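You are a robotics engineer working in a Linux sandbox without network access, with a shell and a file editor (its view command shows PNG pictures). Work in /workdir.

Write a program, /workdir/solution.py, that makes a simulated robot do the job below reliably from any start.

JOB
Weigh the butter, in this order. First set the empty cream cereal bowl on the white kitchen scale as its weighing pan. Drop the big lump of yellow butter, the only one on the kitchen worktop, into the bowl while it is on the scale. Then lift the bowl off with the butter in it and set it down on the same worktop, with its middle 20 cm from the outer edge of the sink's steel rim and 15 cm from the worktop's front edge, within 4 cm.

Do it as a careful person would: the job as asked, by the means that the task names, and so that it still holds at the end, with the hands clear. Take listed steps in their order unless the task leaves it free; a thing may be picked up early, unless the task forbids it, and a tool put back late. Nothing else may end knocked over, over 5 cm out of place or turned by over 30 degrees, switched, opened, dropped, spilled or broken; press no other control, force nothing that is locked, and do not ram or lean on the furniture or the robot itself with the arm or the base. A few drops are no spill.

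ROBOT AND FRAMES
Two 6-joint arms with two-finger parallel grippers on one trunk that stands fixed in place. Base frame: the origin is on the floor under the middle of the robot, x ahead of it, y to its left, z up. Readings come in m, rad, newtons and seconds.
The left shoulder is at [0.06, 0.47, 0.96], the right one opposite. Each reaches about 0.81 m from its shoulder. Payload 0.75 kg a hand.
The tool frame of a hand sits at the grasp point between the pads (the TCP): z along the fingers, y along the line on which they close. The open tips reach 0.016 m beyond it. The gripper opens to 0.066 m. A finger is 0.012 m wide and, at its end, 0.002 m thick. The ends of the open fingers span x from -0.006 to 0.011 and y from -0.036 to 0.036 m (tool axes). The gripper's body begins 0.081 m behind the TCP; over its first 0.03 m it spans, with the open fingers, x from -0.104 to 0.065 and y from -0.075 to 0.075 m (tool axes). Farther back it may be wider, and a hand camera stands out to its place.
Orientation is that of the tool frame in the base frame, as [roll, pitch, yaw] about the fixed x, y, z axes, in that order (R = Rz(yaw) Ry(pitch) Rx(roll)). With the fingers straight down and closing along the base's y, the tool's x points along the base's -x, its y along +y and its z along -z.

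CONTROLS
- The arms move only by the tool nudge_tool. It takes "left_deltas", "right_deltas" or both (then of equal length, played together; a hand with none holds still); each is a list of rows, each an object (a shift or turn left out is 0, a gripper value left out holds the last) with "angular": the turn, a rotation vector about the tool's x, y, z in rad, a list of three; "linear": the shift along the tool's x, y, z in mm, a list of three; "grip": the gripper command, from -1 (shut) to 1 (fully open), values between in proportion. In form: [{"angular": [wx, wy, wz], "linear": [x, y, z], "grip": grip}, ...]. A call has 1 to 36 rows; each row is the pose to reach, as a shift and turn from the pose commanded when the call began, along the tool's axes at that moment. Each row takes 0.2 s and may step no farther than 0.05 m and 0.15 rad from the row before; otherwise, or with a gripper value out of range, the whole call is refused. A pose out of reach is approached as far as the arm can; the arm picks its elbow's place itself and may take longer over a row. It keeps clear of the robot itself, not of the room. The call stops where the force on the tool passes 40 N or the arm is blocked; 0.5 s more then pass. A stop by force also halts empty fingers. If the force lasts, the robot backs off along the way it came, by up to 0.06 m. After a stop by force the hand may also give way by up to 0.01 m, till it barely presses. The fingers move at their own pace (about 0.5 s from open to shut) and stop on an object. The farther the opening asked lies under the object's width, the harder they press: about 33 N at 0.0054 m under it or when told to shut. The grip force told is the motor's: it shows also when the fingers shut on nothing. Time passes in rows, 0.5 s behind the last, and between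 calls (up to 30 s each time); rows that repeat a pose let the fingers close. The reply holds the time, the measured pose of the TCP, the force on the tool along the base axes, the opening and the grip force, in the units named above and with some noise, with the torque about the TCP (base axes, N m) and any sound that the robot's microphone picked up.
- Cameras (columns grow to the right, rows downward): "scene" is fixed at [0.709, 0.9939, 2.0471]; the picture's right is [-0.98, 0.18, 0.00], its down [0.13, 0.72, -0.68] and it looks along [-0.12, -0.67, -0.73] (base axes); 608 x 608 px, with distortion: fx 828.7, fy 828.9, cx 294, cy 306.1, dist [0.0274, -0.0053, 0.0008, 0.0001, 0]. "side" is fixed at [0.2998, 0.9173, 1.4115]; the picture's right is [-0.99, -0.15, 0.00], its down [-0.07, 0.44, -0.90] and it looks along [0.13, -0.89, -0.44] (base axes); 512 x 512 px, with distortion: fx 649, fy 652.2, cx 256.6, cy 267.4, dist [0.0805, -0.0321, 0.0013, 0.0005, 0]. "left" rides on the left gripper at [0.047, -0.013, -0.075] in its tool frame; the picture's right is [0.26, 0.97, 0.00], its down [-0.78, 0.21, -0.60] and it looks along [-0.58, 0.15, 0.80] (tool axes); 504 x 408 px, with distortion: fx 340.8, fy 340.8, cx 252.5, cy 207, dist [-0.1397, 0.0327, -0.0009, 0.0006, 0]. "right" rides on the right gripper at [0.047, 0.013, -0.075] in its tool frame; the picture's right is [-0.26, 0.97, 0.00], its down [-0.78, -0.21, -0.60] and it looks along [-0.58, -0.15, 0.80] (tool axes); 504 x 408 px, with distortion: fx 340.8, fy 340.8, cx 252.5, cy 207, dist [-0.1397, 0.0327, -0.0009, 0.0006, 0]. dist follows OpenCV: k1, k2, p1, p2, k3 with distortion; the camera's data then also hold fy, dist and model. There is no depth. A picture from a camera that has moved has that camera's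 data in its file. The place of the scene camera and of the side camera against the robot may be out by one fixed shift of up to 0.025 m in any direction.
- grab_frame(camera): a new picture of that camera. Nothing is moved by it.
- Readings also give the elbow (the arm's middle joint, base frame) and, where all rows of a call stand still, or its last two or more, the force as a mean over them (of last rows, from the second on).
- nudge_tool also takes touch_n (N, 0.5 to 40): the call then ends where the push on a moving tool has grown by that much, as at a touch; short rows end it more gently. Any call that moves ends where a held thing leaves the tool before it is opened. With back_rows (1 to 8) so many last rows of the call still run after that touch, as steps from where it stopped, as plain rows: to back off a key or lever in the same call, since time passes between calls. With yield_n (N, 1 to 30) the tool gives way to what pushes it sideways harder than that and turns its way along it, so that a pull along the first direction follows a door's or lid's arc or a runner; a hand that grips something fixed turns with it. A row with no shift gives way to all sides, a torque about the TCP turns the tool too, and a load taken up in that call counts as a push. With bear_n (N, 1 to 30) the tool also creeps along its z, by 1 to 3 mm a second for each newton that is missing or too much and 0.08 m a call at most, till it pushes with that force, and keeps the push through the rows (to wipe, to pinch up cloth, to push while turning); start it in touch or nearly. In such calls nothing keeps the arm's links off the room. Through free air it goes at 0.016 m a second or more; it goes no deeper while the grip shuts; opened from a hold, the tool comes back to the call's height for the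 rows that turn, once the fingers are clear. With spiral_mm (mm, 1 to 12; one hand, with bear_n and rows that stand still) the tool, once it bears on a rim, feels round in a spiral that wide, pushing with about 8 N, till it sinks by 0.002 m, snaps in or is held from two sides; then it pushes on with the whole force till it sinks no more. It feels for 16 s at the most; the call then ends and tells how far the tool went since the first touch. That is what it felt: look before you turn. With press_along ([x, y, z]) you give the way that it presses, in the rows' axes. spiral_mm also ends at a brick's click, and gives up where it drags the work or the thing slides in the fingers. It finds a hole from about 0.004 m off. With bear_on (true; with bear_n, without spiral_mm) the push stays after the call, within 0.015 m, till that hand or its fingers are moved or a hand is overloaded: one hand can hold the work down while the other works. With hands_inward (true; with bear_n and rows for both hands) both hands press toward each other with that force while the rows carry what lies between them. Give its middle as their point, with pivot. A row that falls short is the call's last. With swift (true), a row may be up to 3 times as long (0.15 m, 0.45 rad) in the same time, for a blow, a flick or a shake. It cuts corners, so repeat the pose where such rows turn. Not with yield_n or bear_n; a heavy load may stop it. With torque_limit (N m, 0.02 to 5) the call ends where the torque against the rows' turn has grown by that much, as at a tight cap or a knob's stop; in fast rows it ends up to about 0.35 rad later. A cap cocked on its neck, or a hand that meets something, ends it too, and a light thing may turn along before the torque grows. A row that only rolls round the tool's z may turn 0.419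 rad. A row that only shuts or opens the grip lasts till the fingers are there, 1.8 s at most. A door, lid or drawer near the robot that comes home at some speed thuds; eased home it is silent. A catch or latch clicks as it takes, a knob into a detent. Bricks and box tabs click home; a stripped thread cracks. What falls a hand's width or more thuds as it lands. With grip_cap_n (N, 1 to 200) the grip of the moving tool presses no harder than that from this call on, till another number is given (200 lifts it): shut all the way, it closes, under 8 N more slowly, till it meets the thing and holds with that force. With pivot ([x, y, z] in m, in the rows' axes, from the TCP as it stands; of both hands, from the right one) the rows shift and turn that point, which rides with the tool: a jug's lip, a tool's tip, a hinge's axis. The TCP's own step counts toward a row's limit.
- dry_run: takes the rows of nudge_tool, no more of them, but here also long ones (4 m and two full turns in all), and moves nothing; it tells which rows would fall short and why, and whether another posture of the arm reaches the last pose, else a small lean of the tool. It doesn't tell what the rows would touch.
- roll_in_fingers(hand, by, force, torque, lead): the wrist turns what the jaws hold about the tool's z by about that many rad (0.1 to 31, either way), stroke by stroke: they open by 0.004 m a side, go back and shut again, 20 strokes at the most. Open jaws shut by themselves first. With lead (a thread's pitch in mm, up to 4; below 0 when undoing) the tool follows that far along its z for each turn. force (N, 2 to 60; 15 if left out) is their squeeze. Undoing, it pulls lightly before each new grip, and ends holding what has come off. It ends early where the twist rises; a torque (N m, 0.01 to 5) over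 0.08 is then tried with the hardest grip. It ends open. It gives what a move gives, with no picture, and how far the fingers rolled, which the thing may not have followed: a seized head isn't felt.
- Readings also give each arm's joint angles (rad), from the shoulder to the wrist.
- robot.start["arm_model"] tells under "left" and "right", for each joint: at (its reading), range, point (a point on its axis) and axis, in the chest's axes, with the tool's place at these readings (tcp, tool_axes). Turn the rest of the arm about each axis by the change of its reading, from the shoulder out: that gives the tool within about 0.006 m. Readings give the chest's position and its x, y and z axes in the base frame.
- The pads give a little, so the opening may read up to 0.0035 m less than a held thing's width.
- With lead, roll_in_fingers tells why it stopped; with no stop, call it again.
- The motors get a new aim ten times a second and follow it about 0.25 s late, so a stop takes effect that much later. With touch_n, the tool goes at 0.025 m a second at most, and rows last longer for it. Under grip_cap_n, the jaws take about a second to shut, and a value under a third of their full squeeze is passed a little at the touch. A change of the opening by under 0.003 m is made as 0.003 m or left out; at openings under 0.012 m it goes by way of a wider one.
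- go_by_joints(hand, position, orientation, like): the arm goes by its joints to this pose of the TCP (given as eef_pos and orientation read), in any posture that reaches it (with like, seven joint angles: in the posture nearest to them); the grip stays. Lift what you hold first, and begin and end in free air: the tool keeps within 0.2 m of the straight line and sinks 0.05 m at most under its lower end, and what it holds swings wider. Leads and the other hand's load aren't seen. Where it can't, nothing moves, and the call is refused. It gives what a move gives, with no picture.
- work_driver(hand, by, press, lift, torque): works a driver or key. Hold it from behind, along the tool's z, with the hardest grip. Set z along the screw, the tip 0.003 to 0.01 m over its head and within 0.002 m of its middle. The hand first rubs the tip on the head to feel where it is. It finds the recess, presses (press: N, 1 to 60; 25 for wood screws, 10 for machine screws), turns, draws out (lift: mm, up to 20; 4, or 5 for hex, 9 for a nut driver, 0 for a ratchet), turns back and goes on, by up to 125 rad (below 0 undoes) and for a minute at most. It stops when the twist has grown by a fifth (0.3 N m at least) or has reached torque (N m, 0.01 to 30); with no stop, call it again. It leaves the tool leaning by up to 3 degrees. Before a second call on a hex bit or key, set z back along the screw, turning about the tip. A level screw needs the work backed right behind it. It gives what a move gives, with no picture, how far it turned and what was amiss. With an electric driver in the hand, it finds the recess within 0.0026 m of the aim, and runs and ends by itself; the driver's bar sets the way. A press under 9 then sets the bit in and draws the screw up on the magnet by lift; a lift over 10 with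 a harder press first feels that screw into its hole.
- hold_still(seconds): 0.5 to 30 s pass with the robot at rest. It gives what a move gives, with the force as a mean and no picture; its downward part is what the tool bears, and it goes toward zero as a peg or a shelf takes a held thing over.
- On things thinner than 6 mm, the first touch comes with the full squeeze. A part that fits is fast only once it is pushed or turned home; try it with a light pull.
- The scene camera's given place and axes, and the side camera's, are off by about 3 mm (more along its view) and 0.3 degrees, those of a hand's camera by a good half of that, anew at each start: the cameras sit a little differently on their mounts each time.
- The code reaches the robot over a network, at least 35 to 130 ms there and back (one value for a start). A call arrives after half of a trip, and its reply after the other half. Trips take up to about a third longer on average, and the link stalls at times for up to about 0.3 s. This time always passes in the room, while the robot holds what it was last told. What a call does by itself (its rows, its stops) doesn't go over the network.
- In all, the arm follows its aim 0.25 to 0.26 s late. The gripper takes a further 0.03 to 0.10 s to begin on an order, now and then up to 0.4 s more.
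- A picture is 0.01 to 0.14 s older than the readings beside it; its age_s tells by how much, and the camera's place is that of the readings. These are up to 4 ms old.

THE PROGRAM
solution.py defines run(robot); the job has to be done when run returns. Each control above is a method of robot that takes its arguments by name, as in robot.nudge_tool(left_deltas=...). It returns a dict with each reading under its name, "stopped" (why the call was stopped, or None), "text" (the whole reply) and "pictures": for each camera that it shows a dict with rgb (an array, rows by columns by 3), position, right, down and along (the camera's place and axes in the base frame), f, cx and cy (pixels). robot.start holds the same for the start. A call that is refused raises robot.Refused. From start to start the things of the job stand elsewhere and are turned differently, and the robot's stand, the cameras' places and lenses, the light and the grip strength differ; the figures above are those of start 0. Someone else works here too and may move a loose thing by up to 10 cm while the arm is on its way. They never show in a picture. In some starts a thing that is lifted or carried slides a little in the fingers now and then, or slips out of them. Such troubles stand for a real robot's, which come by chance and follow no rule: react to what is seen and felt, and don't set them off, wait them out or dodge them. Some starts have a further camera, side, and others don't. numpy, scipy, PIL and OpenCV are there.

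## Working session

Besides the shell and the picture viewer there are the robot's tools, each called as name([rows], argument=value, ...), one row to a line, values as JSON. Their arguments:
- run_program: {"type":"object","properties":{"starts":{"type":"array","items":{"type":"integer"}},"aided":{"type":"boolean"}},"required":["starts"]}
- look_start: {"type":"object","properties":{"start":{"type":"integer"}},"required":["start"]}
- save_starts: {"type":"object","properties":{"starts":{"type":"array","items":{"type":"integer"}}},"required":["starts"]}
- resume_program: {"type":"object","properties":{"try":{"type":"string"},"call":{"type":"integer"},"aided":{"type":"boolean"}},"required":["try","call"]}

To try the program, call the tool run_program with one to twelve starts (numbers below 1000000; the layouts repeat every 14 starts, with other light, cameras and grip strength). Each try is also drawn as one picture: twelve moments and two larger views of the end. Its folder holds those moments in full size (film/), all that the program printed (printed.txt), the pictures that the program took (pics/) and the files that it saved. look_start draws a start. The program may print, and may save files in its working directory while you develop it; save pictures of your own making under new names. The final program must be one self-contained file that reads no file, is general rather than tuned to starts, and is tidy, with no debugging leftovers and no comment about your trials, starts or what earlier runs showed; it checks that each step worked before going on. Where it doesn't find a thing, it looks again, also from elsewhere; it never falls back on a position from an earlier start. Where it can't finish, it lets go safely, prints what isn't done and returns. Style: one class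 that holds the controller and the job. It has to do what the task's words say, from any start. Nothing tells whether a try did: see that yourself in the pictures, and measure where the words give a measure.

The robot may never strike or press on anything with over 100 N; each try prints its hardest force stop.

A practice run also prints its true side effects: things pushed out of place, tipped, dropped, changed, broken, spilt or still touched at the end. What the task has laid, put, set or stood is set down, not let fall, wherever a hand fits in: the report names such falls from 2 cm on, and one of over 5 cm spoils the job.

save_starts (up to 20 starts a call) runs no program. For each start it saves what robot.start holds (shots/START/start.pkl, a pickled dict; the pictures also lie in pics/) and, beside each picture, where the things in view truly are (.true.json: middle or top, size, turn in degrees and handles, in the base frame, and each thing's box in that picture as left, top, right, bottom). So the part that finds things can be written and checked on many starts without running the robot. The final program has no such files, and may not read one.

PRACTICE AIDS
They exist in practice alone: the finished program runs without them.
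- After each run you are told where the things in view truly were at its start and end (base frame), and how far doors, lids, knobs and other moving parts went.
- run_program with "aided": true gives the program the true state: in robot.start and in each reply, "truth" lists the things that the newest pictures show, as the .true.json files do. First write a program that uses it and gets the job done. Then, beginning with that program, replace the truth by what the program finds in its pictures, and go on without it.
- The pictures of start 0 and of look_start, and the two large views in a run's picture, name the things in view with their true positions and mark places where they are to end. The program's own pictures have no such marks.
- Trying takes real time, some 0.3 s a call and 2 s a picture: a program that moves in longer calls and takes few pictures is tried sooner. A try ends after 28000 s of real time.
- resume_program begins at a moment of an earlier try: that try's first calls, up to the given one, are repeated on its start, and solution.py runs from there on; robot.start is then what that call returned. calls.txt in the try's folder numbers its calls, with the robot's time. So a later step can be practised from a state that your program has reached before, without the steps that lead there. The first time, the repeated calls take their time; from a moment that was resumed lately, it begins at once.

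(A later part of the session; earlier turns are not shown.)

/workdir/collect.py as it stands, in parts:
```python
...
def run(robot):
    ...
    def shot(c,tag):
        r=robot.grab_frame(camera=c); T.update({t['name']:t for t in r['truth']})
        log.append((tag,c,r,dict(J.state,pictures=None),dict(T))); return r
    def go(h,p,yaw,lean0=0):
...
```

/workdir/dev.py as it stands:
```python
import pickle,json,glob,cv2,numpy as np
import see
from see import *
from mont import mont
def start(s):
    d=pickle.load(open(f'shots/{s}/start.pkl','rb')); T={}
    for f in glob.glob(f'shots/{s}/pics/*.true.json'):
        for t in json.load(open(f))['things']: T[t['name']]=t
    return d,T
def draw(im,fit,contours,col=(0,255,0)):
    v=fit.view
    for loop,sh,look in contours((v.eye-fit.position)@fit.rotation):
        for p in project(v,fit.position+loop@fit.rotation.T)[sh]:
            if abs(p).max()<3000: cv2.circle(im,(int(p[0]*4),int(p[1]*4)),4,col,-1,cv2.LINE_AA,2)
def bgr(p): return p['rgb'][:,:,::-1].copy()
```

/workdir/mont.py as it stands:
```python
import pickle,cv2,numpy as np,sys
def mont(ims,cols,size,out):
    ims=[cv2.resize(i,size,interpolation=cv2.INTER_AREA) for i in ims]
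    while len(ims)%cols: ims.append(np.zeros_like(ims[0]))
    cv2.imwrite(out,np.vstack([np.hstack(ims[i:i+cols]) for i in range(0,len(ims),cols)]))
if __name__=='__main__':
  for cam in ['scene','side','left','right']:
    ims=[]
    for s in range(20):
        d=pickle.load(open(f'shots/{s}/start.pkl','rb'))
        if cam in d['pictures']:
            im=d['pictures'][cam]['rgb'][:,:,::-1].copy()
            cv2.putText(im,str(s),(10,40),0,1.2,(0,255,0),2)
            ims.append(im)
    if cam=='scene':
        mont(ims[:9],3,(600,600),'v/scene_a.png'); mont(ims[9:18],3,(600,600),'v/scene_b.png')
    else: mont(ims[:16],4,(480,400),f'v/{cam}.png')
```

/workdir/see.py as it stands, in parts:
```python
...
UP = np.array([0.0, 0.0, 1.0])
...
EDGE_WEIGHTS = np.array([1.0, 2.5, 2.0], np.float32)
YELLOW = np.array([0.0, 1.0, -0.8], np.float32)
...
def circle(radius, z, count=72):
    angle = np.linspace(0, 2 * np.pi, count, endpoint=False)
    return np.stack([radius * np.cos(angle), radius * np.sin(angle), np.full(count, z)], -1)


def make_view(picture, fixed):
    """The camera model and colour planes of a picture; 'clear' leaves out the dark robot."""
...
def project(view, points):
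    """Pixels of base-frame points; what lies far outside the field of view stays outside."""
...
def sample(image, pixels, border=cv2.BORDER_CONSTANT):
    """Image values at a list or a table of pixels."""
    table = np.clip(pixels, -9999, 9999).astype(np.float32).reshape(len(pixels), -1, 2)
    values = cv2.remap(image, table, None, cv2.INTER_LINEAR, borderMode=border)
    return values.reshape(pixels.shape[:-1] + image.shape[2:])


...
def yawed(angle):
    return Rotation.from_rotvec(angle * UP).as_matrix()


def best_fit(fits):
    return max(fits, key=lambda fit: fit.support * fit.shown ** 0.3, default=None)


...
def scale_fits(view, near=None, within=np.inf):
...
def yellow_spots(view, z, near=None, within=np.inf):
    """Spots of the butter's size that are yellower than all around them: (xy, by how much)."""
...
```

run_program(starts=[1,2,4,6,9,15], aided=true)

```text
start 1: the program ran to its end; ended at 35 s after 29 calls; force stops 0; side effects: none; picture: runs/004_start1/film.png
truly, at the start (base frame, m): cereal bowl middle [0.585, 0.192, 0.944], turned 26.0 degrees; kitchen scale pan top [0.518, -0.02, 0.928], turned -90.0 degrees; butter piece middle [0.327, -0.227, 0.939], turned 11.0 degrees; right kitchen unit worktop top [0.588, -0.247, 0.91], turned -90.0 degrees; tea towel middle [0.45, -0.382, 0.913], its own corners [[0.617, -0.496, 0.911], [0.615, -0.491, 0.913], [0.608, -0.492, 0.914], [0.604, -0.492, 0.916]], 26% lying open; cake tin middle [0.5, -0.68, 0.947], turned 90.0 degrees
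truly, at the end (base frame, m): cereal bowl middle [0.585, 0.192, 0.944], turned 26.0 degrees; kitchen scale pan top [0.518, -0.02, 0.928], turned -90.0 degrees; butter piece middle [0.327, -0.227, 0.939], turned 11.0 degrees; right kitchen unit worktop top [0.588, -0.247, 0.91], turned -90.0 degrees; tea towel middle [0.45, -0.382, 0.913], its own corners [[0.617, -0.496, 0.911], [0.615, -0.491, 0.913], [0.608, -0.492, 0.914], [0.604, -0.492, 0.916]], 26% lying open; kitchen scale tare button middle [0.414, -0.075, 0.929], slid to -0.0 (shut 0.0, open 0.002); kitchen scale middle [0.5, -0.02, 0.919], turned -90.0 degrees; sieve middle [0.72, -0.38, 0.956], turned 90.0 degrees; cake tin middle [0.5, -0.68, 0.947], turned 90.0 degrees
truly, parts that move: kitchen scale tare button slides from 0 (shut) to 2 (open) mm: -0 at the start, -0 to -0 on the way, -0 at the end; oven mode dial turns from 0 (shut) to 270 (open) degrees: 0 at the start, 0 to 0 on the way, 0 at the end; tap spout turns from 0 (shut) to 60 (open) degrees: 0 at the start, 0 to 0 on the way, 0 at the end; oven temperature dial turns from 0 (shut) to 260 (open) degrees: 0 at the start, 0 to 0 on the way, 0 at the end
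left [0.3  0.36 1.18] 0 True [-3. -0. -3.] [0.442, -0.246, 0.0, 1.438, -0.009, 1.96, 0.436]
left [0.33 0.18 1.2 ] 6 True [ 3. -2. -2.] [0.826, 0.227, 0.0, 0.789, -0.017, 2.032, 0.817]
left [0.33 0.32 1.2 ] 0 True [ 4. -4. -3.] [0.52, -0.028, 0.0, 1.131, -0.016, 2.059, 0.513]
left [0.33 0.32 1.2 ] 0 True [1. 0. 1.] [0.513, -0.04, 0.0, 1.133, -0.014, 2.072, -0.295]
left [0.37 0.34 1.18] 0 True [-8.  4.  8.] [0.405, -0.01, 0.0, 1.143, -0.019, 2.011, -1.168]
left [0.41 0.38 1.16] 0 True [ 0.  0. -1.] [0.26, 0.073, 0.0, 1.143, -0.019, 1.93, -1.316]
left [0.3  0.36 1.18] 0 True [ 7. -2. -5.] [0.435, -0.213, 0.0, 1.412, -0.014, 1.962, 0.428]
right [ 0.3  -0.3   1.16] 0 True [-3. -2. -1.] [0.62, -0.173, 0.0, 1.429, -0.002, 1.895, 0.62]
right [ 0.253 -0.294  1.099] 0 True [ 6.  3. -2.] [0.737, -0.288, 0.0, 1.752, -0.007, 1.693, 0.0]
right [ 0.305 -0.247  1.019] 0 True [-2. -2.  7.] [0.742, -0.099, 0.0, 1.799, -0.007, 1.435, 0.003]
right [ 0.257 -0.23   1.029] 0 True [ 3.  2. -9.] [0.887, -0.127, 0.0, 1.852, -0.009, 1.433, 0.848]
right [ 0.248 -0.166  1.009] 0 True [-3. -6.  3.] [1.021, -0.007, 0.0, 1.74, -0.01, 1.419, 1.681]
right [ 0.307 -0.204  1.029] 0 True [-2.  3. -0.] [0.836, 0.026, 0.0, 1.644, -0.009, 1.478, 1.691]
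right [ 0.26  -0.288  1.019] 0 True [ 3.  2. -1.] [0.744, -0.253, 0.0, 1.983, -0.007, 1.435, 0.007]
right [ 0.323 -0.257  1.029] 0 True [-4. -3.  1.] [0.686, -0.075, 0.0, 1.759, -0.009, 1.464, -0.747]
right [ 0.368 -0.307  1.019] 0 True [-1.  0.  0.] [0.494, -0.028, 0.0, 1.742, -0.01, 1.433, -1.543]

start 2: the program ran to its end; ended at 35 s after 30 calls; force stops 0; side effects: none; picture: runs/004_start2/film.png
truly, at the start (base frame, m): cereal bowl middle [0.665, 0.285, 0.944], turned 148.0 degrees; kitchen scale pan top [0.518, 0.08, 0.928], turned -90.0 degrees; butter piece middle [0.558, -0.068, 0.939], turned 174.0 degrees; right kitchen unit worktop top [0.588, -0.147, 0.91], turned -90.0 degrees; cake tin middle [0.5, -0.58, 0.947], turned 90.0 degrees; tea towel middle [0.45, -0.282, 0.913], its own corners [[0.617, -0.396, 0.911], [0.615, -0.391, 0.913], [0.608, -0.392, 0.914], [0.604, -0.392, 0.916]], 26% lying open
truly, at the end (base frame, m): cereal bowl middle [0.665, 0.285, 0.944], turned 148.0 degrees; kitchen scale pan top [0.518, 0.08, 0.928], turned -90.0 degrees; butter piece middle [0.558, -0.068, 0.939], turned 174.0 degrees; right kitchen unit worktop top [0.588, -0.147, 0.91], turned -90.0 degrees; sieve middle [0.72, -0.28, 0.956], turned 90.0 degrees; tea towel middle [0.45, -0.282, 0.913], its own corners [[0.617, -0.396, 0.911], [0.615, -0.391, 0.913], [0.608, -0.392, 0.914], [0.604, -0.392, 0.916]], 26% lying open; kitchen scale tare button middle [0.414, 0.025, 0.929], slid to -0.0 (shut 0.0, open 0.002); kitchen scale middle [0.5, 0.08, 0.919], turned -90.0 degrees; oven mode dial middle [0.265, 0.255, 0.806], turned to 0.0 degrees (shut 0.0, open 270.0); oven temperature dial middle [0.265, -0.085, 0.806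], turned to 0.0 degrees (shut 0.0, open 260.0); cake tin middle [0.5, -0.58, 0.947], turned 90.0 degrees
truly, parts that move: oven mode dial turns from 0 (shut) to 270 (open) degrees: 0 at the start, 0 to 0 on the way, 0 at the end; kitchen scale tare button slides from 0 (shut) to 2 (open) mm: -0 at the start, -0 to -0 on the way, -0 at the end; tap spout turns from 0 (shut) to 60 (open) degrees: 0 at the start, 0 to 0 on the way, 0 at the end; oven temperature dial turns from 0 (shut) to 260 (open) degrees: 0 at the start, 0 to 0 on the way, 0 at the end
left [0.3  0.36 1.18] 0 True [-4.  2. -3.] [0.44, -0.25, 0.0, 1.44, -0.017, 1.963, 0.435]
left [0.33 0.28 1.2 ] 0 True [ 4. -3.  0.] [0.623, 0.049, 0.0, 1.023, -0.019, 2.08, 0.614]
left [0.33 0.42 1.2 ] 0 True [ 4. -2. -3.] [0.199, -0.15, 0.0, 1.267, -0.017, 2.051, 0.192]
left [0.33 0.42 1.2 ] 0 True [-0. -1. -0.] [0.197, -0.162, 0.0, 1.272, -0.017, 2.054, -0.606]
left [0.37 0.44 1.18] 0 True [-8.  1.  2.] [0.105, -0.096, 0.0, 1.264, -0.016, 1.986, -1.471]
left [0.41 0.48 1.16] 0 True [-3. -1.  3.] [-0.016, 0.031, 0.0, 1.185, -0.016, 1.937, -1.592]
left [0.3  0.36 1.18] 0 True [10. -1. -6.] [0.426, -0.202, 0.0, 1.403, -0.014, 1.963, 0.417]
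right [ 0.3  -0.3   1.16] 0 True [-4. -2.  0.] [0.618, -0.175, 0.0, 1.426, -0.002, 1.899, 0.618]
right [ 0.48  -0.131  1.099] 18 True [ 3.  1. -1.] [0.682, 0.515, 0.0, 0.728, -0.01, 1.599, 0.002]
right [ 0.535 -0.087  1.019] 24 True [-2.  0.  2.] [0.684, 0.66, 0.0, 0.768, -0.009, 1.3, 0.005]
right [ 0.488 -0.067  1.029] 18 True [ 2.  0. -5.] [0.757, 0.691, 0.0, 0.674, -0.012, 1.477, 0.773]
right [ 0.483 -0.002  1.009] 27 True [ 1. -1. -2.] [0.836, 0.744, 0.0, 0.67, -0.005, 1.278, 1.552]
right [ 0.54  -0.044  1.029] 33 True [ 0. -0. 12.] [0.728, 0.74, 0.0, 0.593, -0.007, 1.262, 1.648]
right [ 0.488 -0.125  1.019] 6 True [ 4. -1.  0.] [0.675, 0.745, 0.0, 0.56, -0.005, 1.761, -0.007]
right [ 0.552 -0.097  1.029] 27 True [-0.  0. -5.] [0.651, 0.705, 0.0, 0.681, -0.009, 1.33, -0.731]
right [ 0.594 -0.151  1.019] 27 True [-3. -2.  4.] [0.541, 0.703, 0.0, 0.688, -0.007, 1.314, -1.442]

start 4: the program ran to its end; ended at 34 s after 29 calls; force stops 0; side effects: none; picture: runs/004_start4/film.png
truly, at the start (base frame, m): cereal bowl middle [0.539, 0.278, 0.944], turned 26.0 degrees; kitchen scale pan top [0.518, 0.03, 0.928], turned -90.0 degrees; butter piece middle [0.339, -0.127, 0.939], turned 145.0 degrees; right kitchen unit worktop top [0.588, -0.197, 0.91], turned -90.0 degrees; tea towel middle [0.45, -0.332, 0.913], its own corners [[0.617, -0.446, 0.911], [0.615, -0.441, 0.913], [0.608, -0.442, 0.914], [0.604, -0.442, 0.916]], 26% lying open; cake tin middle [0.5, -0.63, 0.947], turned 90.0 degrees; kitchen scale tare button middle [0.414, -0.025, 0.929], slid to -0.0 (shut 0.0, open 0.002); oven mode dial middle [0.265, 0.205, 0.806], turned to 0.0 degrees (shut 0.0, open 270.0); kitchen scale middle [0.5, 0.03, 0.919], turned -90.0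 degrees
truly, at the end (base frame, m): cereal bowl middle [0.539, 0.278, 0.944], turned 26.0 degrees; kitchen scale pan top [0.518, 0.03, 0.928], turned -90.0 degrees; butter piece middle [0.339, -0.127, 0.939], turned 145.0 degrees; right kitchen unit worktop top [0.588, -0.197, 0.91], turned -90.0 degrees; tea towel middle [0.45, -0.332, 0.913], its own corners [[0.617, -0.446, 0.911], [0.615, -0.441, 0.913], [0.608, -0.442, 0.914], [0.604, -0.442, 0.916]], 26% lying open; kitchen scale tare button middle [0.414, -0.025, 0.929], slid to -0.0 (shut 0.0, open 0.002); kitchen scale middle [0.5, 0.03, 0.919], turned -90.0 degrees; sieve middle [0.72, -0.33, 0.956], turned 90.0 degrees; cake tin middle [0.5, -0.63, 0.947], turned 90.0 degrees
truly, parts that move: kitchen scale tare button slides from 0 (shut) to 2 (open) mm: -0 at the start, -0 to -0 on the way, -0 at the end; oven mode dial turns from 0 (shut) to 270 (open) degrees: 0 at the start, 0 to 0 on the way, 0 at the end; tap spout turns from 0 (shut) to 60 (open) degrees: 0 at the start, 0 to 0 on the way, 0 at the end; oven temperature dial turns from 0 (shut) to 260 (open) degrees: 0 at the start, 0 to 0 on the way, 0 at the end
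left [0.3  0.36 1.18] 0 True [ 5. -2. -3.] [0.424, -0.223, 0.0, 1.415, 0.005, 1.957, 0.426]
left [0.33 0.23 1.2 ] 3 True [-6.  4.  5.] [0.728, 0.077, 0.0, 0.972, 0.005, 2.033, 0.726]
left [0.33 0.37 1.2 ] 0 True [ 6. -4. -6.] [0.354, -0.11, 0.0, 1.234, 0.01, 2.026, 0.358]
left [0.33 0.37 1.2 ] 0 True [-1.  1. -0.] [0.346, -0.127, 0.0, 1.236, 0.01, 2.047, -0.447]
left [0.37 0.39 1.18] 0 True [-8.  3.  4.] [0.243, -0.073, 0.0, 1.23, 0.01, 1.988, -1.319]
left [0.41 0.43 1.16] 0 True [ 0. -1. -0.] [0.112, 0.04, 0.0, 1.182, 0.012, 1.923, -1.452]
left [0.3  0.36 1.18] 0 True [10. -2. -4.] [0.414, -0.209, 0.0, 1.405, 0.01, 1.955, 0.412]
right [ 0.3  -0.3   1.16] 0 True [-2. -1. -1.] [0.618, -0.168, 0.0, 1.422, -0.002, 1.895, 0.616]
right [ 0.276 -0.205  1.099] 0 True [2. 0. 4.] [0.888, -0.045, 0.0, 1.48, -0.007, 1.705, 0.005]
right [ 0.32  -0.15   1.019] 0 True [-1. -2. -5.] [0.888, 0.187, 0.0, 1.484, -0.007, 1.487, 0.002]
right [ 0.27  -0.14   1.029] 0 True [  3.   7. -10.] [1.012, 0.154, 0.0, 1.513, -0.012, 1.499, 0.826]
right [ 0.252 -0.078  1.009] 0 True [-2. -5.  9.] [1.119, 0.257, 0.0, 1.37, -0.01, 1.524, 1.632]
right [ 0.316 -0.107  1.029] 0 True [-2.  0.  2.] [0.963, 0.298, 0.0, 1.269, -0.01, 1.583, 1.67]
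right [ 0.282 -0.197  1.019] 0 True [ 3.  3. -7.] [0.894, 0.019, 0.0, 1.71, -0.01, 1.438, 0.009]
right [ 0.34  -0.157  1.029] 0 True [-3. -3.  7.] [0.846, 0.199, 0.0, 1.395, -0.009, 1.557, -0.738]
right [ 0.391 -0.2    1.019] 0 True [-1.  0.  0.] [0.689, 0.239, 0.0, 1.393, -0.01, 1.522, -1.494]

start 6: the program ran to its end; ended at 33 s after 29 calls; force stops 0; side effects: none; picture: runs/004_start6/film.png
truly, at the start (base frame, m): cereal bowl middle [0.537, 0.16, 0.944], turned 95.0 degrees; kitchen scale pan top [0.568, -0.02, 0.928], turned -90.0 degrees; butter piece middle [0.376, -0.153, 0.939], turned 55.0 degrees; right kitchen unit worktop top [0.638, -0.247, 0.91], turned -90.0 degrees; kitchen scale tare button middle [0.464, -0.075, 0.929], slid to -0.0 (shut 0.0, open 0.002); oven mode dial middle [0.315, 0.155, 0.806], turned to 0.0 degrees (shut 0.0, open 270.0); kitchen scale middle [0.55, -0.02, 0.919], turned -90.0 degrees; oven temperature dial middle [0.315, -0.185, 0.806], turned to 0.0 degrees (shut 0.0, open 260.0)
truly, at the end (base frame, m): cereal bowl middle [0.537, 0.16, 0.944], turned 95.0 degrees; kitchen scale pan top [0.568, -0.02, 0.928], turned -90.0 degrees; butter piece middle [0.376, -0.153, 0.939], turned 55.0 degrees; right kitchen unit worktop top [0.638, -0.247, 0.91], turned -90.0 degrees; kitchen scale tare button middle [0.464, -0.075, 0.929], slid to -0.0 (shut 0.0, open 0.002); tea towel middle [0.5, -0.382, 0.913], its own corners [[0.667, -0.496, 0.911], [0.665, -0.491, 0.913], [0.658, -0.492, 0.914], [0.654, -0.492, 0.916]], 26% lying open; oven temperature dial middle [0.315, -0.185, 0.806], turned to 0.0 degrees (shut 0.0, open 260.0); kitchen scale middle [0.55, -0.02, 0.919], turned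 -90.0 degrees; sieve middle [0.77, -0.38, 0.956], turned 90.0 degrees; oven mode dial middle [0.315, 0.155, 0.806], turned to 0.0 degrees (shut 0.0, open 270.0)
truly, parts that move: kitchen scale tare button slides from 0 (shut) to 2 (open) mm: -0 at the start, -0 to -0 on the way, -0 at the end; oven mode dial turns from 0 (shut) to 270 (open) degrees: 0 at the start, 0 to 0 on the way, 0 at the end; oven temperature dial turns from 0 (shut) to 260 (open) degrees: 0 at the start, 0 to 0 on the way, 0 at the end; tap spout turns from 0 (shut) to 60 (open) degrees: 0 at the start, 0 to 0 on the way, 0 at the end
left [0.3  0.36 1.18] 0 True [ 1.  0. -3.] [0.426, -0.236, 0.0, 1.428, 0.002, 1.957, 0.428]
left [0.38 0.18 1.2 ] 12 True [-3.  4.  6.] [0.731, 0.264, 0.0, 0.717, 0.005, 1.944, 0.735]
left [0.38 0.32 1.2 ] 0 True [ 9. -6. -8.] [0.438, 0.148, 0.0, 0.922, 0.01, 2.086, 0.445]
left [0.38 0.32 1.2 ] 0 True [-3.  0. -2.] [0.436, 0.112, 0.0, 0.948, 0.01, 2.1, -0.354]
left [0.42 0.34 1.18] 0 True [-9.  4.  8.] [0.339, 0.171, 0.0, 0.908, 0.01, 2.068, -1.225]
left [0.46 0.38 1.16] 0 True [2. 1. 1.] [0.215, 0.286, 0.0, 0.84, 0.012, 2.021, -1.349]
left [0.3  0.36 1.18] 0 True [ 7. -3. -4.] [0.426, -0.218, 0.0, 1.414, 0.009, 1.953, 0.429]
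right [ 0.3  -0.3   1.16] 0 True [ 3. -0. -0.] [0.606, -0.154, 0.0, 1.405, 0.007, 1.901, 0.609]
right [ 0.305 -0.224  1.099] 0 True [-2. -3.  7.] [0.782, -0.049, 0.0, 1.477, 0.005, 1.703, 0.0]
right [ 0.355 -0.174  1.019] 0 True [-2. -1. -4.] [0.787, 0.201, 0.0, 1.463, 0.005, 1.484, 0.0]
right [ 0.306 -0.159  1.029] 0 True [ 4.  5. -9.] [0.901, 0.164, 0.0, 1.496, 0.002, 1.497, 0.812]
right [ 0.294 -0.095  1.009] 0 True [-2. -5. 10.] [1.009, 0.264, 0.0, 1.358, 0.003, 1.515, 1.62]
right [ 0.355 -0.131  1.029] 0 True [-2.  1.  0.] [0.857, 0.309, 0.0, 1.257, 0.005, 1.573, 1.663]
right [ 0.312 -0.217  1.019] 0 True [ 3.  4. -7.] [0.787, 0.035, 0.0, 1.691, 0.005, 1.436, -0.003]
right [ 0.373 -0.183  1.029] 0 True [-3. -4.  6.] [0.735, 0.202, 0.0, 1.391, 0.009, 1.539, -0.754]
right [ 0.42  -0.231  1.019] 0 True [-2.  0. -1.] [0.585, 0.25, 0.0, 1.382, 0.007, 1.51, -1.503]

start 9: the program ran to its end; ended at 34 s after 29 calls; force stops 0; side effects: none; picture: runs/004_start9/film.png
truly, at the start (base frame, m): cereal bowl middle [0.706, 0.324, 0.944], turned -89.0 degrees; kitchen scale pan top [0.568, 0.03, 0.928], turned -90.0 degrees; butter piece middle [0.42, -0.182, 0.939], turned -3.0 degrees; right kitchen unit worktop top [0.638, -0.197, 0.91], turned -90.0 degrees; tea towel middle [0.5, -0.332, 0.913], its own corners [[0.667, -0.446, 0.911], [0.665, -0.441, 0.913], [0.658, -0.442, 0.914], [0.654, -0.442, 0.916]], 26% lying open; cake tin middle [0.55, -0.63, 0.947], turned 90.0 degrees
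truly, at the end (base frame, m): cereal bowl middle [0.706, 0.324, 0.944], turned -89.0 degrees; kitchen scale pan top [0.568, 0.03, 0.928], turned -90.0 degrees; butter piece middle [0.42, -0.182, 0.939], turned -3.0 degrees; right kitchen unit worktop top [0.638, -0.197, 0.91], turned -90.0 degrees; tea towel middle [0.5, -0.332, 0.913], its own corners [[0.667, -0.446, 0.911], [0.665, -0.441, 0.913], [0.658, -0.442, 0.914], [0.654, -0.442, 0.916]], 26% lying open; kitchen scale tare button middle [0.464, -0.025, 0.929], slid to -0.0 (shut 0.0, open 0.002); kitchen scale middle [0.55, 0.03, 0.919], turned -90.0 degrees; sieve middle [0.77, -0.33, 0.956], turned 90.0 degrees; cake tin middle [0.55, -0.63, 0.947], turned 90.0 degrees; oven mode dial middle [0.315, 0.205, 0.806], turned to 0.0 degrees (shut 0.0, open 270.0)
truly, parts that move: oven mode dial turns from 0 (shut) to 270 (open) degrees: 0 at the start, 0 to 0 on the way, 0 at the end; kitchen scale tare button slides from 0 (shut) to 2 (open) mm: -0 at the start, -0 to -0 on the way, -0 at the end; tap spout turns from 0 (shut) to 60 (open) degrees: 0 at the start, 0 to 0 on the way, 0 at the end; oven temperature dial turns from 0 (shut) to 260 (open) degrees: 0 at the start, 0 to 0 on the way, 0 at the end
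left [0.3  0.36 1.18] 0 True [-3.  1. -4.] [0.445, -0.248, 0.0, 1.442, -0.014, 1.96, 0.438]
left [0.38 0.23 1.2 ] 6 True [ 4. -1. -3.] [0.646, 0.25, 0.0, 0.759, -0.012, 2.044, 0.639]
left [0.38 0.37 1.2 ] 0 True [ 5. -5. -2.] [0.319, 0.075, 0.0, 1.002, -0.014, 2.086, 0.314]
left [0.38 0.37 1.2 ] 0 True [1. 1. 0.] [0.307, 0.063, 0.0, 1.005, -0.016, 2.101, -0.499]
left [0.42 0.39 1.18] 0 True [-9.  2.  6.] [0.223, 0.119, 0.0, 0.986, -0.014, 2.051, -1.346]
left [0.46 0.43 1.16] 0 True [ 0. -0.  1.] [0.106, 0.25, 0.0, 0.892, -0.016, 2.012, -1.468]
left [0.3  0.36 1.18] 0 True [ 8. -1. -3.] [0.428, -0.208, 0.0, 1.401, -0.012, 1.967, 0.424]
right [ 0.3  -0.3   1.16] 0 True [-3. -0. -2.] [0.623, -0.173, 0.0, 1.431, -0.002, 1.888, 0.62]
right [ 0.342 -0.244  1.099] 0 True [ 2. -2.  1.] [0.672, 0.024, 0.0, 1.408, -0.007, 1.723, 0.0]
right [ 0.397 -0.201  1.019] 0 True [-2. -2.  0.] [0.677, 0.248, 0.0, 1.381, -0.007, 1.527, 0.003]
right [ 0.35  -0.18   1.029] 0 True [  8.   5. -11.] [0.784, 0.223, 0.0, 1.417, -0.007, 1.525, 0.806]
right [ 0.345 -0.116  1.009] 0 True [-5. -4.  8.] [0.899, 0.323, 0.0, 1.278, -0.005, 1.553, 1.625]
right [ 0.402 -0.158  1.029] 0 True [-3.  4. -0.] [0.752, 0.375, 0.0, 1.159, -0.005, 1.616, 1.67]
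right [ 0.35  -0.238  1.019] 0 True [ 5.  1. -4.] [0.672, 0.082, 0.0, 1.623, -0.007, 1.466, 0.002]
right [ 0.414 -0.211  1.029] 0 True [-4. -4.  7.] [0.632, 0.262, 0.0, 1.307, -0.007, 1.583, -0.742]
right [ 0.455 -0.265  1.019] 0 True [-1.  2.  1.] [0.487, 0.309, 0.0, 1.29, -0.007, 1.557, -1.484]

start 15: the program ran to its end; ended at 34 s after 29 calls; force stops 0; side effects: none; picture: runs/004_start15/film.png
truly, at the start (base frame, m): cereal bowl middle [0.585, 0.192, 0.944], turned 26.0 degrees; kitchen scale pan top [0.518, -0.02, 0.928], turned -90.0 degrees; butter piece middle [0.327, -0.227, 0.939], turned 11.0 degrees; right kitchen unit worktop top [0.588, -0.247, 0.91], turned -90.0 degrees; tea towel middle [0.45, -0.382, 0.913], its own corners [[0.617, -0.496, 0.911], [0.615, -0.491, 0.913], [0.608, -0.492, 0.914], [0.604, -0.492, 0.916]], 26% lying open; cake tin middle [0.5, -0.68, 0.947], turned 90.0 degrees
truly, at the end (base frame, m): cereal bowl middle [0.585, 0.192, 0.944], turned 26.0 degrees; kitchen scale pan top [0.518, -0.02, 0.928], turned -90.0 degrees; butter piece middle [0.327, -0.227, 0.939], turned 11.0 degrees; right kitchen unit worktop top [0.588, -0.247, 0.91], turned -90.0 degrees; tea towel middle [0.45, -0.382, 0.913], its own corners [[0.617, -0.496, 0.911], [0.615, -0.491, 0.913], [0.608, -0.492, 0.914], [0.604, -0.492, 0.916]], 26% lying open; kitchen scale tare button middle [0.414, -0.075, 0.929], slid to -0.0 (shut 0.0, open 0.002); oven temperature dial middle [0.265, -0.185, 0.806], turned to 0.0 degrees (shut 0.0, open 260.0); kitchen scale middle [0.5, -0.02, 0.919], turned -90.0 degrees; sieve middle [0.72, -0.38, 0.956], turned 90.0 degrees; cake tin middle [0.5, -0.68, 0.947], turned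 90.0 degrees; oven mode dial middle [0.265, 0.155, 0.806], turned to 0.0 degrees (shut 0.0, open 270.0)
truly, parts that move: oven mode dial turns from 0 (shut) to 270 (open) degrees: 0 at the start, 0 to 0 on the way, 0 at the end; kitchen scale tare button slides from 0 (shut) to 2 (open) mm: -0 at the start, -0 to -0 on the way, -0 at the end; tap spout turns from 0 (shut) to 60 (open) degrees: 0 at the start, 0 to 0 on the way, 0 at the end; oven temperature dial turns from 0 (shut) to 260 (open) degrees: 0 at the start, 0 to 0 on the way, 0 at the end
left [0.3  0.36 1.18] 0 True [-2. -2. -0.] [0.449, -0.241, 0.0, 1.422, -0.01, 1.965, 0.44]
left [0.33 0.18 1.2 ] 6 True [ 2. -0. -7.] [0.824, 0.211, 0.0, 0.831, -0.014, 2.011, 0.813]
left [0.33 0.32 1.2 ] 0 True [ 3. -2. -2.] [0.517, -0.038, 0.0, 1.138, -0.012, 2.058, 0.511]
left [0.33 0.32 1.2 ] 0 True [0. 1. 1.] [0.515, -0.038, 0.0, 1.129, -0.016, 2.079, -0.291]
left [0.37 0.34 1.18] 0 True [-5.  2.  7.] [0.407, 0.002, 0.0, 1.129, -0.016, 2.016, -1.171]
left [0.41 0.38 1.16] 0 True [1. 2. 0.] [0.255, 0.077, 0.0, 1.136, -0.016, 1.937, -1.323]
left [0.3  0.36 1.18] 0 True [ 7. -1. -4.] [0.431, -0.215, 0.0, 1.412, -0.012, 1.96, 0.424]
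right [ 0.3  -0.3   1.16] 0 True [-5. -4. -1.] [0.616, -0.18, 0.0, 1.436, -0.003, 1.897, 0.616]
right [ 0.253 -0.294  1.099] 0 True [ 8.  5. -2.] [0.742, -0.278, 0.0, 1.742, -0.01, 1.693, 0.012]
right [ 0.305 -0.247  1.019] 0 True [ 0. -1.  6.] [0.742, -0.091, 0.0, 1.794, -0.01, 1.435, 0.005]
right [ 0.257 -0.23   1.029] 0 True [ 2.  1. -9.] [0.887, -0.133, 0.0, 1.857, -0.007, 1.433, 0.848]
right [ 0.248 -0.166  1.009] 0 True [-4. -4.  4.] [1.028, -0.003, 0.0, 1.731, -0.012, 1.422, 1.689]
right [ 0.307 -0.204  1.029] 0 True [-2.  2.  3.] [0.834, 0.017, 0.0, 1.646, -0.009, 1.482, 1.693]
right [ 0.26  -0.288  1.019] 0 True [ 3.  3. -4.] [0.747, -0.255, 0.0, 1.995, -0.01, 1.417, 0.014]
right [ 0.323 -0.257  1.029] 0 True [-3. -2.  2.] [0.689, -0.073, 0.0, 1.752, -0.01, 1.466, -0.745]
right [ 0.368 -0.307  1.019] 0 True [-2. -1.  0.] [0.49, -0.031, 0.0, 1.744, -0.007, 1.435, -1.548]
```

```bash
cd /workdir; cat > t4.py <<'E'
from dev import *
ims=[]
for s in (1,2,9):
    L=pickle.load(open(f'runs/004_start{s}/log.pkl','rb'))
    for tag,c,r,st,T in L[:5]:
        im=bgr(r['pictures'][c]); cv2.putText(im,f'{s} {tag}',(10,30),0,1,(0,255,0),2); ims.append(im)
mont(ims,5,(330,267),'v/a.png')
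E
python3 t4.py
```

```text
(no output)
```

View /workdir/v/a.png

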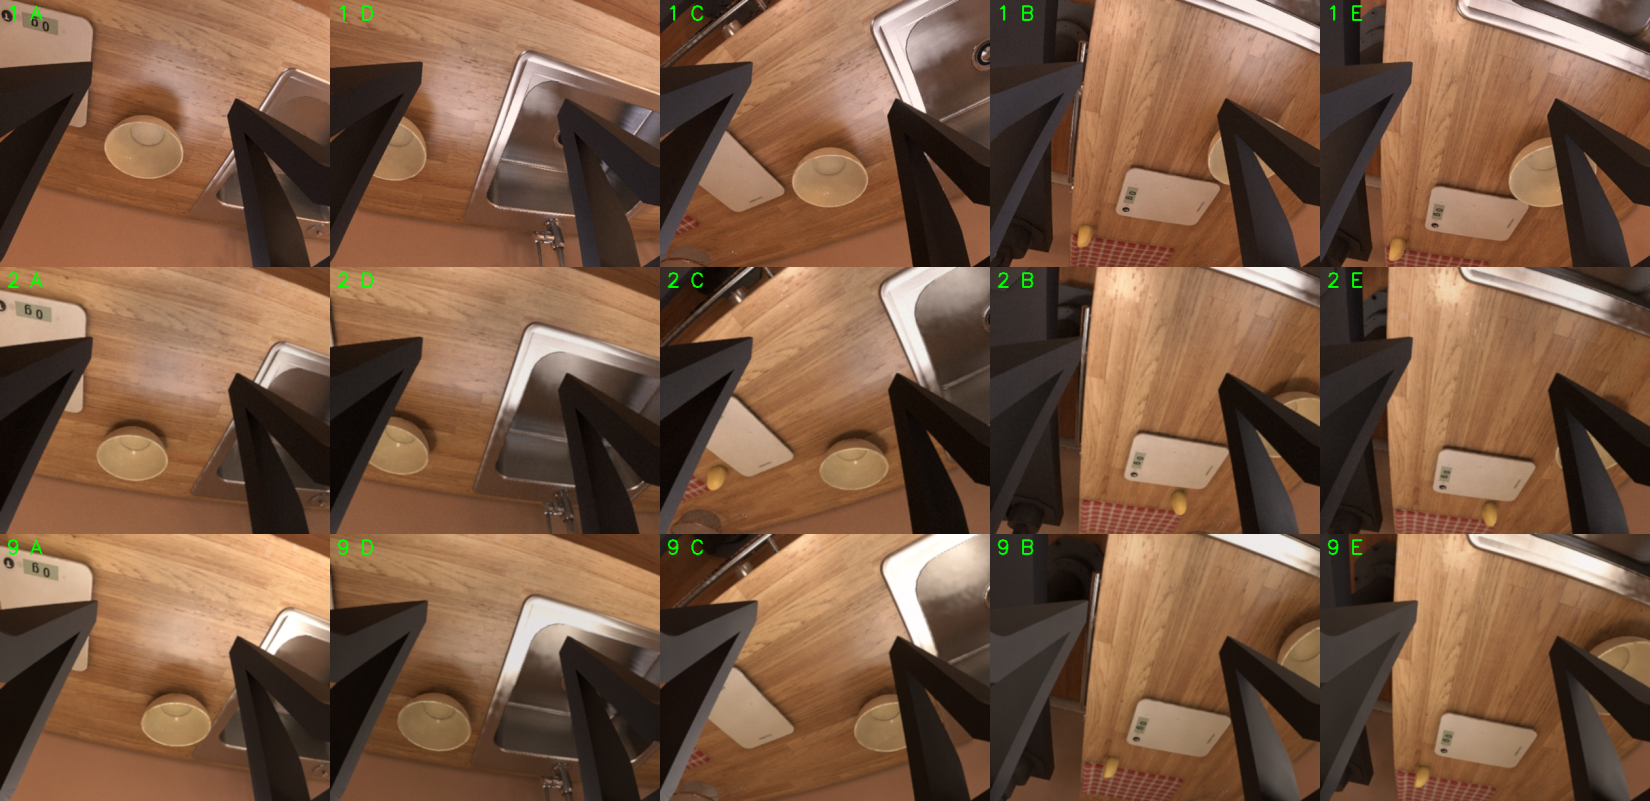

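```bash
cd /workdir; cat >> see.py <<'E'


def levelled(fit, position, yaw=None):
    """The fit's view, with its camera put right so that the thing stands level at the given place."""
    mend = Rotation.from_rotvec(np.r_[-fit.lean, 0]).as_matrix()
    if yaw is not None:
        mend = yawed((yaw - yaw_of(mend @ fit.rotation) + np.pi / 2) % np.pi - np.pi / 2) @ mend
    view = SimpleNamespace(**vars(fit.view))
    view.eye, view.axes = position + mend @ (view.eye - fit.position), view.axes @ mend.T
    return view


def yaw_of(rotation):
    return np.arctan2(rotation[1, 0], rotation[0, 0])


def line_profiles(view, origin, outward, distances, spread):
    angles = np.radians(np.arange(-8, 8.1, 1))
    out = []
    for angle in angles:
        normal = yawed(angle) @ outward
        pixels = project(view, origin + distances[:, None, None] * normal + spread[:, None] * np.cross(UP, normal))
        planes = sample(view.planes, pixels, cv2.BORDER_REPLICATE) * EDGE_WEIGHTS
        known = (sample(np.ones_like(view.clear), pixels) > 0.99) if 0 else sample(view.lit, pixels) > 0.99
        known = np.roll(known, 3, 0) & (np.roll(sample(np.ones_like(view.clear), pixels) > 0.99, -3, 0))
        step = cv2.blur(np.roll(planes, 2, 0) - np.roll(planes, -2, 0), (9, 1))
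        worth = np.tanh(np.linalg.norm(step, axis=-1) / 0.25) * known
        strength = worth.sum(1) / np.maximum(known.sum(1), 25)
        strength[:3] = strength[-3:] = 0
        out.append(strength)
    return angles, np.array(out)
E
sed -i 's/sample(view.lit, pixels)/sample(view.clear, pixels)/' see.py
cat > t5.py <<'E'
from dev import *
import see
V=[]
for s in range(20):
    d,T=start(s)
    V.append((f'{s} sc',make_view(d['pictures']['scene'],True),T))
for s in (1,2,4,6,9,15):
    L=pickle.load(open(f'runs/004_start{s}/log.pkl','rb'))
    for tag,c,r,st,T in L[4:5]: V.append((f'{s} {tag}',make_view(r['pictures'][c],False),T))
ims=[]
for name,v,T in V:
    p=np.array(T['kitchen scale pan']['top'])-[.018,0,.018]
    f=best_fit(scale_fits(v,p,.08)); w=levelled(f,p,0.)
    if not v.fixed: print(name,f.support,f.shown,((f.position-p)*1000).round(),np.degrees(f.lean).round(1),np.degrees(yaw_of(f.rotation)).round(1))
    im=np.full((130,420,3),255,np.uint8)
    for k,(o,dist,spread,tr) in enumerate(((np.array([-1.,0,0]),np.arange(.12,.42,.002),-np.arange(-.1,.4,.003),.22),(np.array([0,1.,0]),np.arange(.25,.55,.002),-np.arange(-.12,.25,.003),.4))):
        a,P=line_profiles(w,p,o,dist,spread)
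        i=P.max(1).argmax()
        x=(np.arange(len(dist))*1.35+k*210); xt=int((tr-dist[0])/.002*1.35+k*210)
        cv2.line(im,(xt,0),(xt,129),(0,0,255),1)
        cv2.polylines(im,[np.c_[x,128-P[i]*110].astype(np.int32)],False,(0,0,0),1)
        cv2.putText(im,f'{np.degrees(a[i]):.0f}',(k*210+180,12),0,.4,(255,0,0),1)
    cv2.line(im,(0,73),(420,73),(0,200,0),1);cv2.line(im,(0,129),(420,129),(0,0,0),1)
    cv2.putText(im,name,(2,12),0,.45,(255,0,0),1); ims.append(im)
mont(ims,4,(420,130),'v/a.png')
E
python3 t5.py
```

```text
1 E 0.9175886277983587 1.0 [-9.  0.  5.] [-1.7  0.3] -1.2
2 E 0.9342199464881329 1.0 [-1.  8. -4.] [-0.6  1.2] 0.5
4 E 0.9359332926820034 1.0 [-26.  -1.   2.] [-1.1  0.2] -4.1
6 E 0.7581001714386773 1.0 [13.  3.  1.] [-1.3  1.5] 2.7
9 E 0.9425143769444391 1.0 [  8.  11. -10.] [ 0.6 -1.2] -0.3
15 E 0.9235489370578834 1.0 [-7.  1.  7.] [-1.9  0.4] -1.0
```

View /workdir/v/a.png

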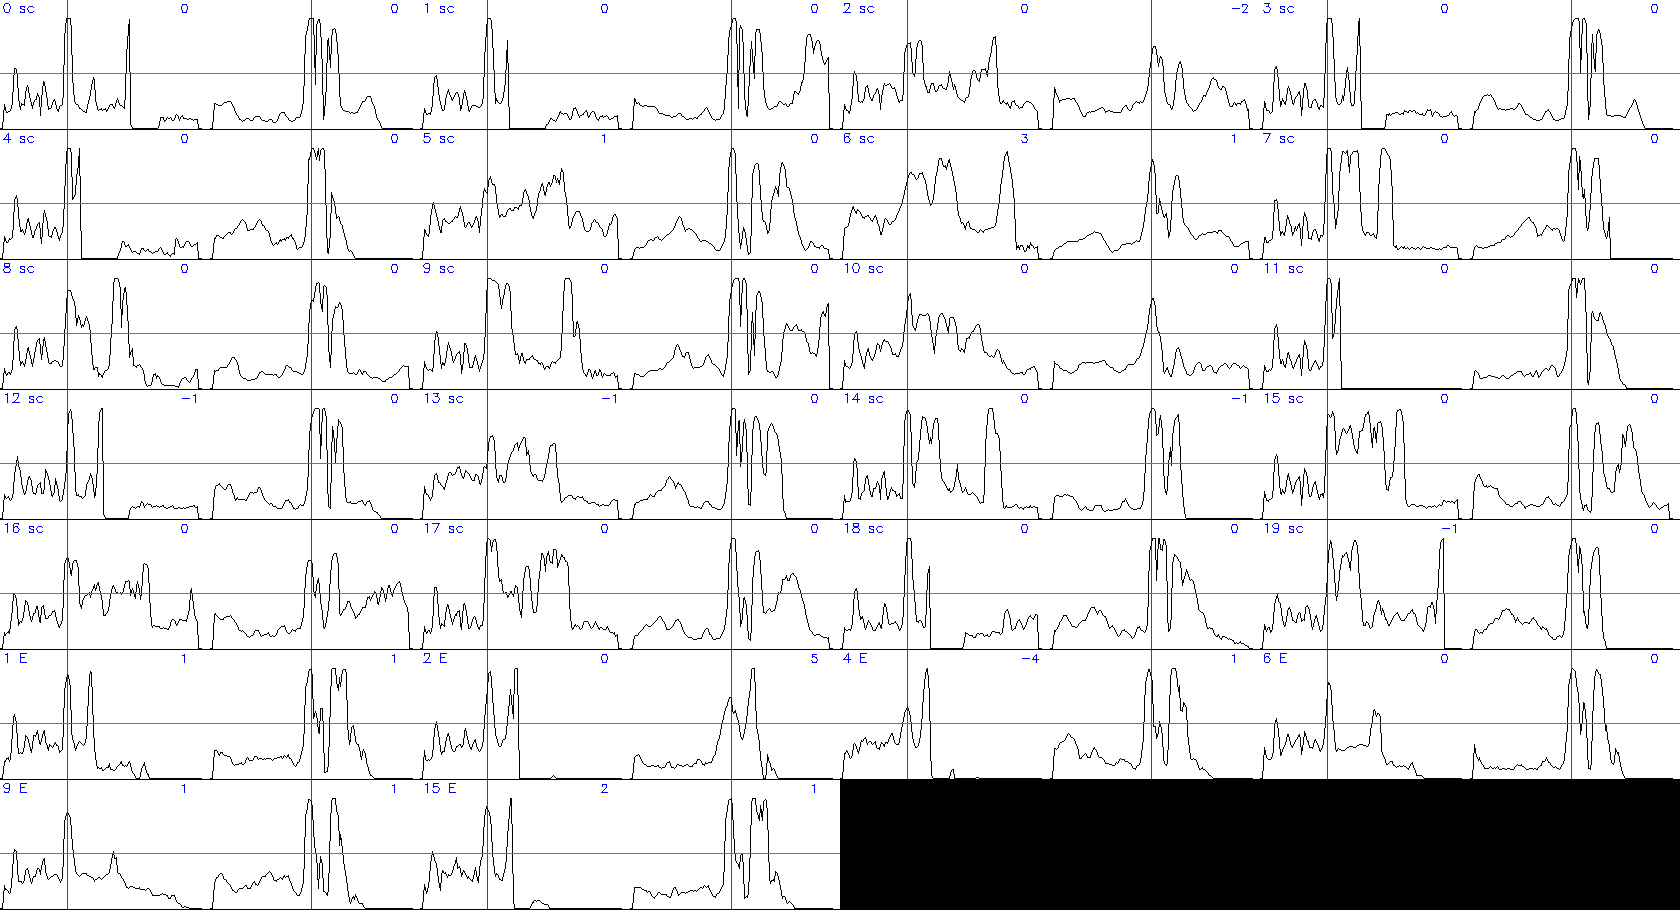

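```bash
cd /workdir; cat > t6.py <<'E'
from dev import *
from scipy.optimize import least_squares
from scipy.sparse import lil_matrix
np.set_printoptions(precision=1,suppress=True,linewidth=200)
D=[];ims=[]
for s in (1,2,4,6,9,15):
    for tag,c,r,st,T in pickle.load(open(f'runs/004_start{s}/log.pkl','rb'))[5:]:
        v=make_view(r['pictures'][c],False); u=np.array(T['butter piece']['centre'])
        S=yellow_spots(v,.939,u,.05)
        if not S: continue
        p=project(v,np.r_[S[0][0],.939]); y=cv2.GaussianBlur(v.planes@YELLOW,(0,0),1)
        bg=np.median(y[v.clear>0]); fg=np.median(y[int(p[1])-6:int(p[1])+6,int(p[0])-6:int(p[0])+6]) if 6<p[1]<400 else 0
        m=((y>bg+.5*(fg-bg))&(v.clear>0)).astype(np.uint8); m=cv2.morphologyEx(m,cv2.MORPH_OPEN,np.ones((7,7)))
        n,lab=cv2.connectedComponents(m); k=lab[int(np.clip(p[1],0,407)),int(p[0])]
        if not k: continue
        cs=max(cv2.findContours((lab==k).astype(np.uint8),0,1)[0],key=len)[:,0].astype(float)
        hull=cv2.convexHull(cs.astype(np.float32))[:,0]
        ok=cs.min()>2 and sample(cv2.erode(v.clear,np.ones((5,5))),cs).min()>.5 and cv2.contourArea(cs.astype(np.float32))/cv2.contourArea(hull)>.955
        if ok: D.append((v,hull,u,np.radians(T['butter piece']['yaw']),r['pictures'][c],s,tag))
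print(len(D))
dirs=circle(1,0,24)[:,:2]
LV=np.array([0,.004,.012,.024,.036,.046,.053,.057])
def cloud(q,sym):
    q=q.reshape(-1,6); out=[]
    for z,(a,b,cx,cy,tw,e) in zip(LV,q):
        if sym: cx=cy=0
        ring=circle(1,0,24)[:,:2]; ring=np.sign(ring)*abs(ring)**(2/e)*[a,b]/1000
        ring=ring@yawed(tw/100)[:2,:2].T+np.array([cx,cy])/1000
        out.append(np.c_[ring,np.full(24,z)])
    return np.vstack(out)
def place(C,d,x):
    return d[2]+x[:3]/1000+(C-[0,0,.029])@(Rotation.from_rotvec(x[3:]/100).as_matrix()@yawed(d[3])).T
q0=np.array([[a,b,0,0,0,2.3] for a,b in zip([16,17,18,18,16,13,9,4],[24,26,27,27,26,24,19,10])],float).ravel()
for sym in (True,False):
    def res(x):
        q=x[:48]; C=cloud(q,sym); R=[]
        for i,d in enumerate(D):
            xi=x[48+6*i:54+6*i]; P=project(d[0],place(C,d,xi)); k=np.linalg.norm(d[0].eye-d[2])/341*1000
            R.append(np.r_[((P@dirs.T).max(0)-(d[1]@dirs.T).max(0)-.5)*k,xi[:3]/[15,15,6],xi[3:]/[3,3,4]])
        Q=q.reshape(-1,6)
        return np.r_[np.concatenate(R),(Q[:,5]-2.3)*4,Q[:,2:4].ravel()*.2,np.diff(Q[:,4])*.3,np.diff(Q[:,:4],2,axis=0).ravel()*.25,(np.ptp(C,axis=0)[:2]*1000-[37,55])*3]
    x0=np.r_[q0,np.zeros(6*len(D))]; r0=res(x0); Sp=lil_matrix((len(r0),len(x0))); Sp[:,:48]=1
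    for i in range(len(D)): Sp[30*i:30*i+30,48+6*i:54+6*i]=1
    o=least_squares(res,x0,jac_sparsity=Sp,loss='soft_l1',max_nfev=60)
    print(sym,'rms',np.sqrt(np.mean(o.fun[:30*len(D)].reshape(-1,30)[:,:24]**2))); print(o.x[:48].reshape(-1,6))
C=cloud(o.x[:48],False)
for i,d in enumerate(D[:24]):
    im=bgr(d[4]); P=project(d[0],place(C,d,o.x[48+6*i:54+6*i])); cv2.polylines(im,[cv2.convexHull(P.astype(np.int32))],True,(255,0,0),1)
    p=P.mean(0).astype(int); ims.append(cv2.copyMakeBorder(im,90,90,90,90,0)[p[1]:p[1]+180,p[0]:p[0]+180])
mont(ims,8,(180,180),'v/a.png')
E
time python3 t6.py
```

```text
38
True rms 0.6973549609376027
[[ 16.9  25.    0.    0.   -5.4   2.7]
 [ 18.1  25.8   0.    0.   -4.3   2.8]
 [ 18.5  27.    0.    0.   -4.6   2.2]
 [ 18.5  25.6   0.    0.   -5.2   2.3]
 [ 16.   23.9   0.    0.   -6.2   2.9]
 [ 13.5  20.9   0.    0.  -10.7   2.4]
 [  8.8  15.2   0.    0.  -10.3   2.5]
 [  5.5  10.6   0.    0.   -8.6   2.3]]
False rms 0.5165872427712547
[[ 17.2  24.9   1.3  -1.5  -1.8   2.7]
 [ 16.9  25.9   2.8  -1.2  -2.6   3. ]
 [ 18.5  26.9   1.2  -1.2  -2.2   2.2]
 [ 18.4  25.6   0.9  -1.1  -2.9   2.4]
 [ 16.4  23.2  -0.2  -1.3  -0.8   2.7]
 [ 13.4  20.4  -2.5   0.2  -9.2   2.6]
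 [  7.8  15.5  -6.    1.5 -10.3   2.3]
 [  5.6   9.4  -4.1   3.3 -10.5   2.3]]/workdir/t6.py:27: RuntimeWarning: divide by zero encountered in power
  ring=circle(1,0,24)[:,:2]; ring=np.sign(ring)*abs(ring)**(2/e)*[a,b]/1000
/workdir/t6.py:27: RuntimeWarning: invalid value encountered in multiply
  ring=circle(1,0,24)[:,:2]; ring=np.sign(ring)*abs(ring)**(2/e)*[a,b]/1000

real	0m22.737s
user	0m22.673s
sys	0m0.292s
```

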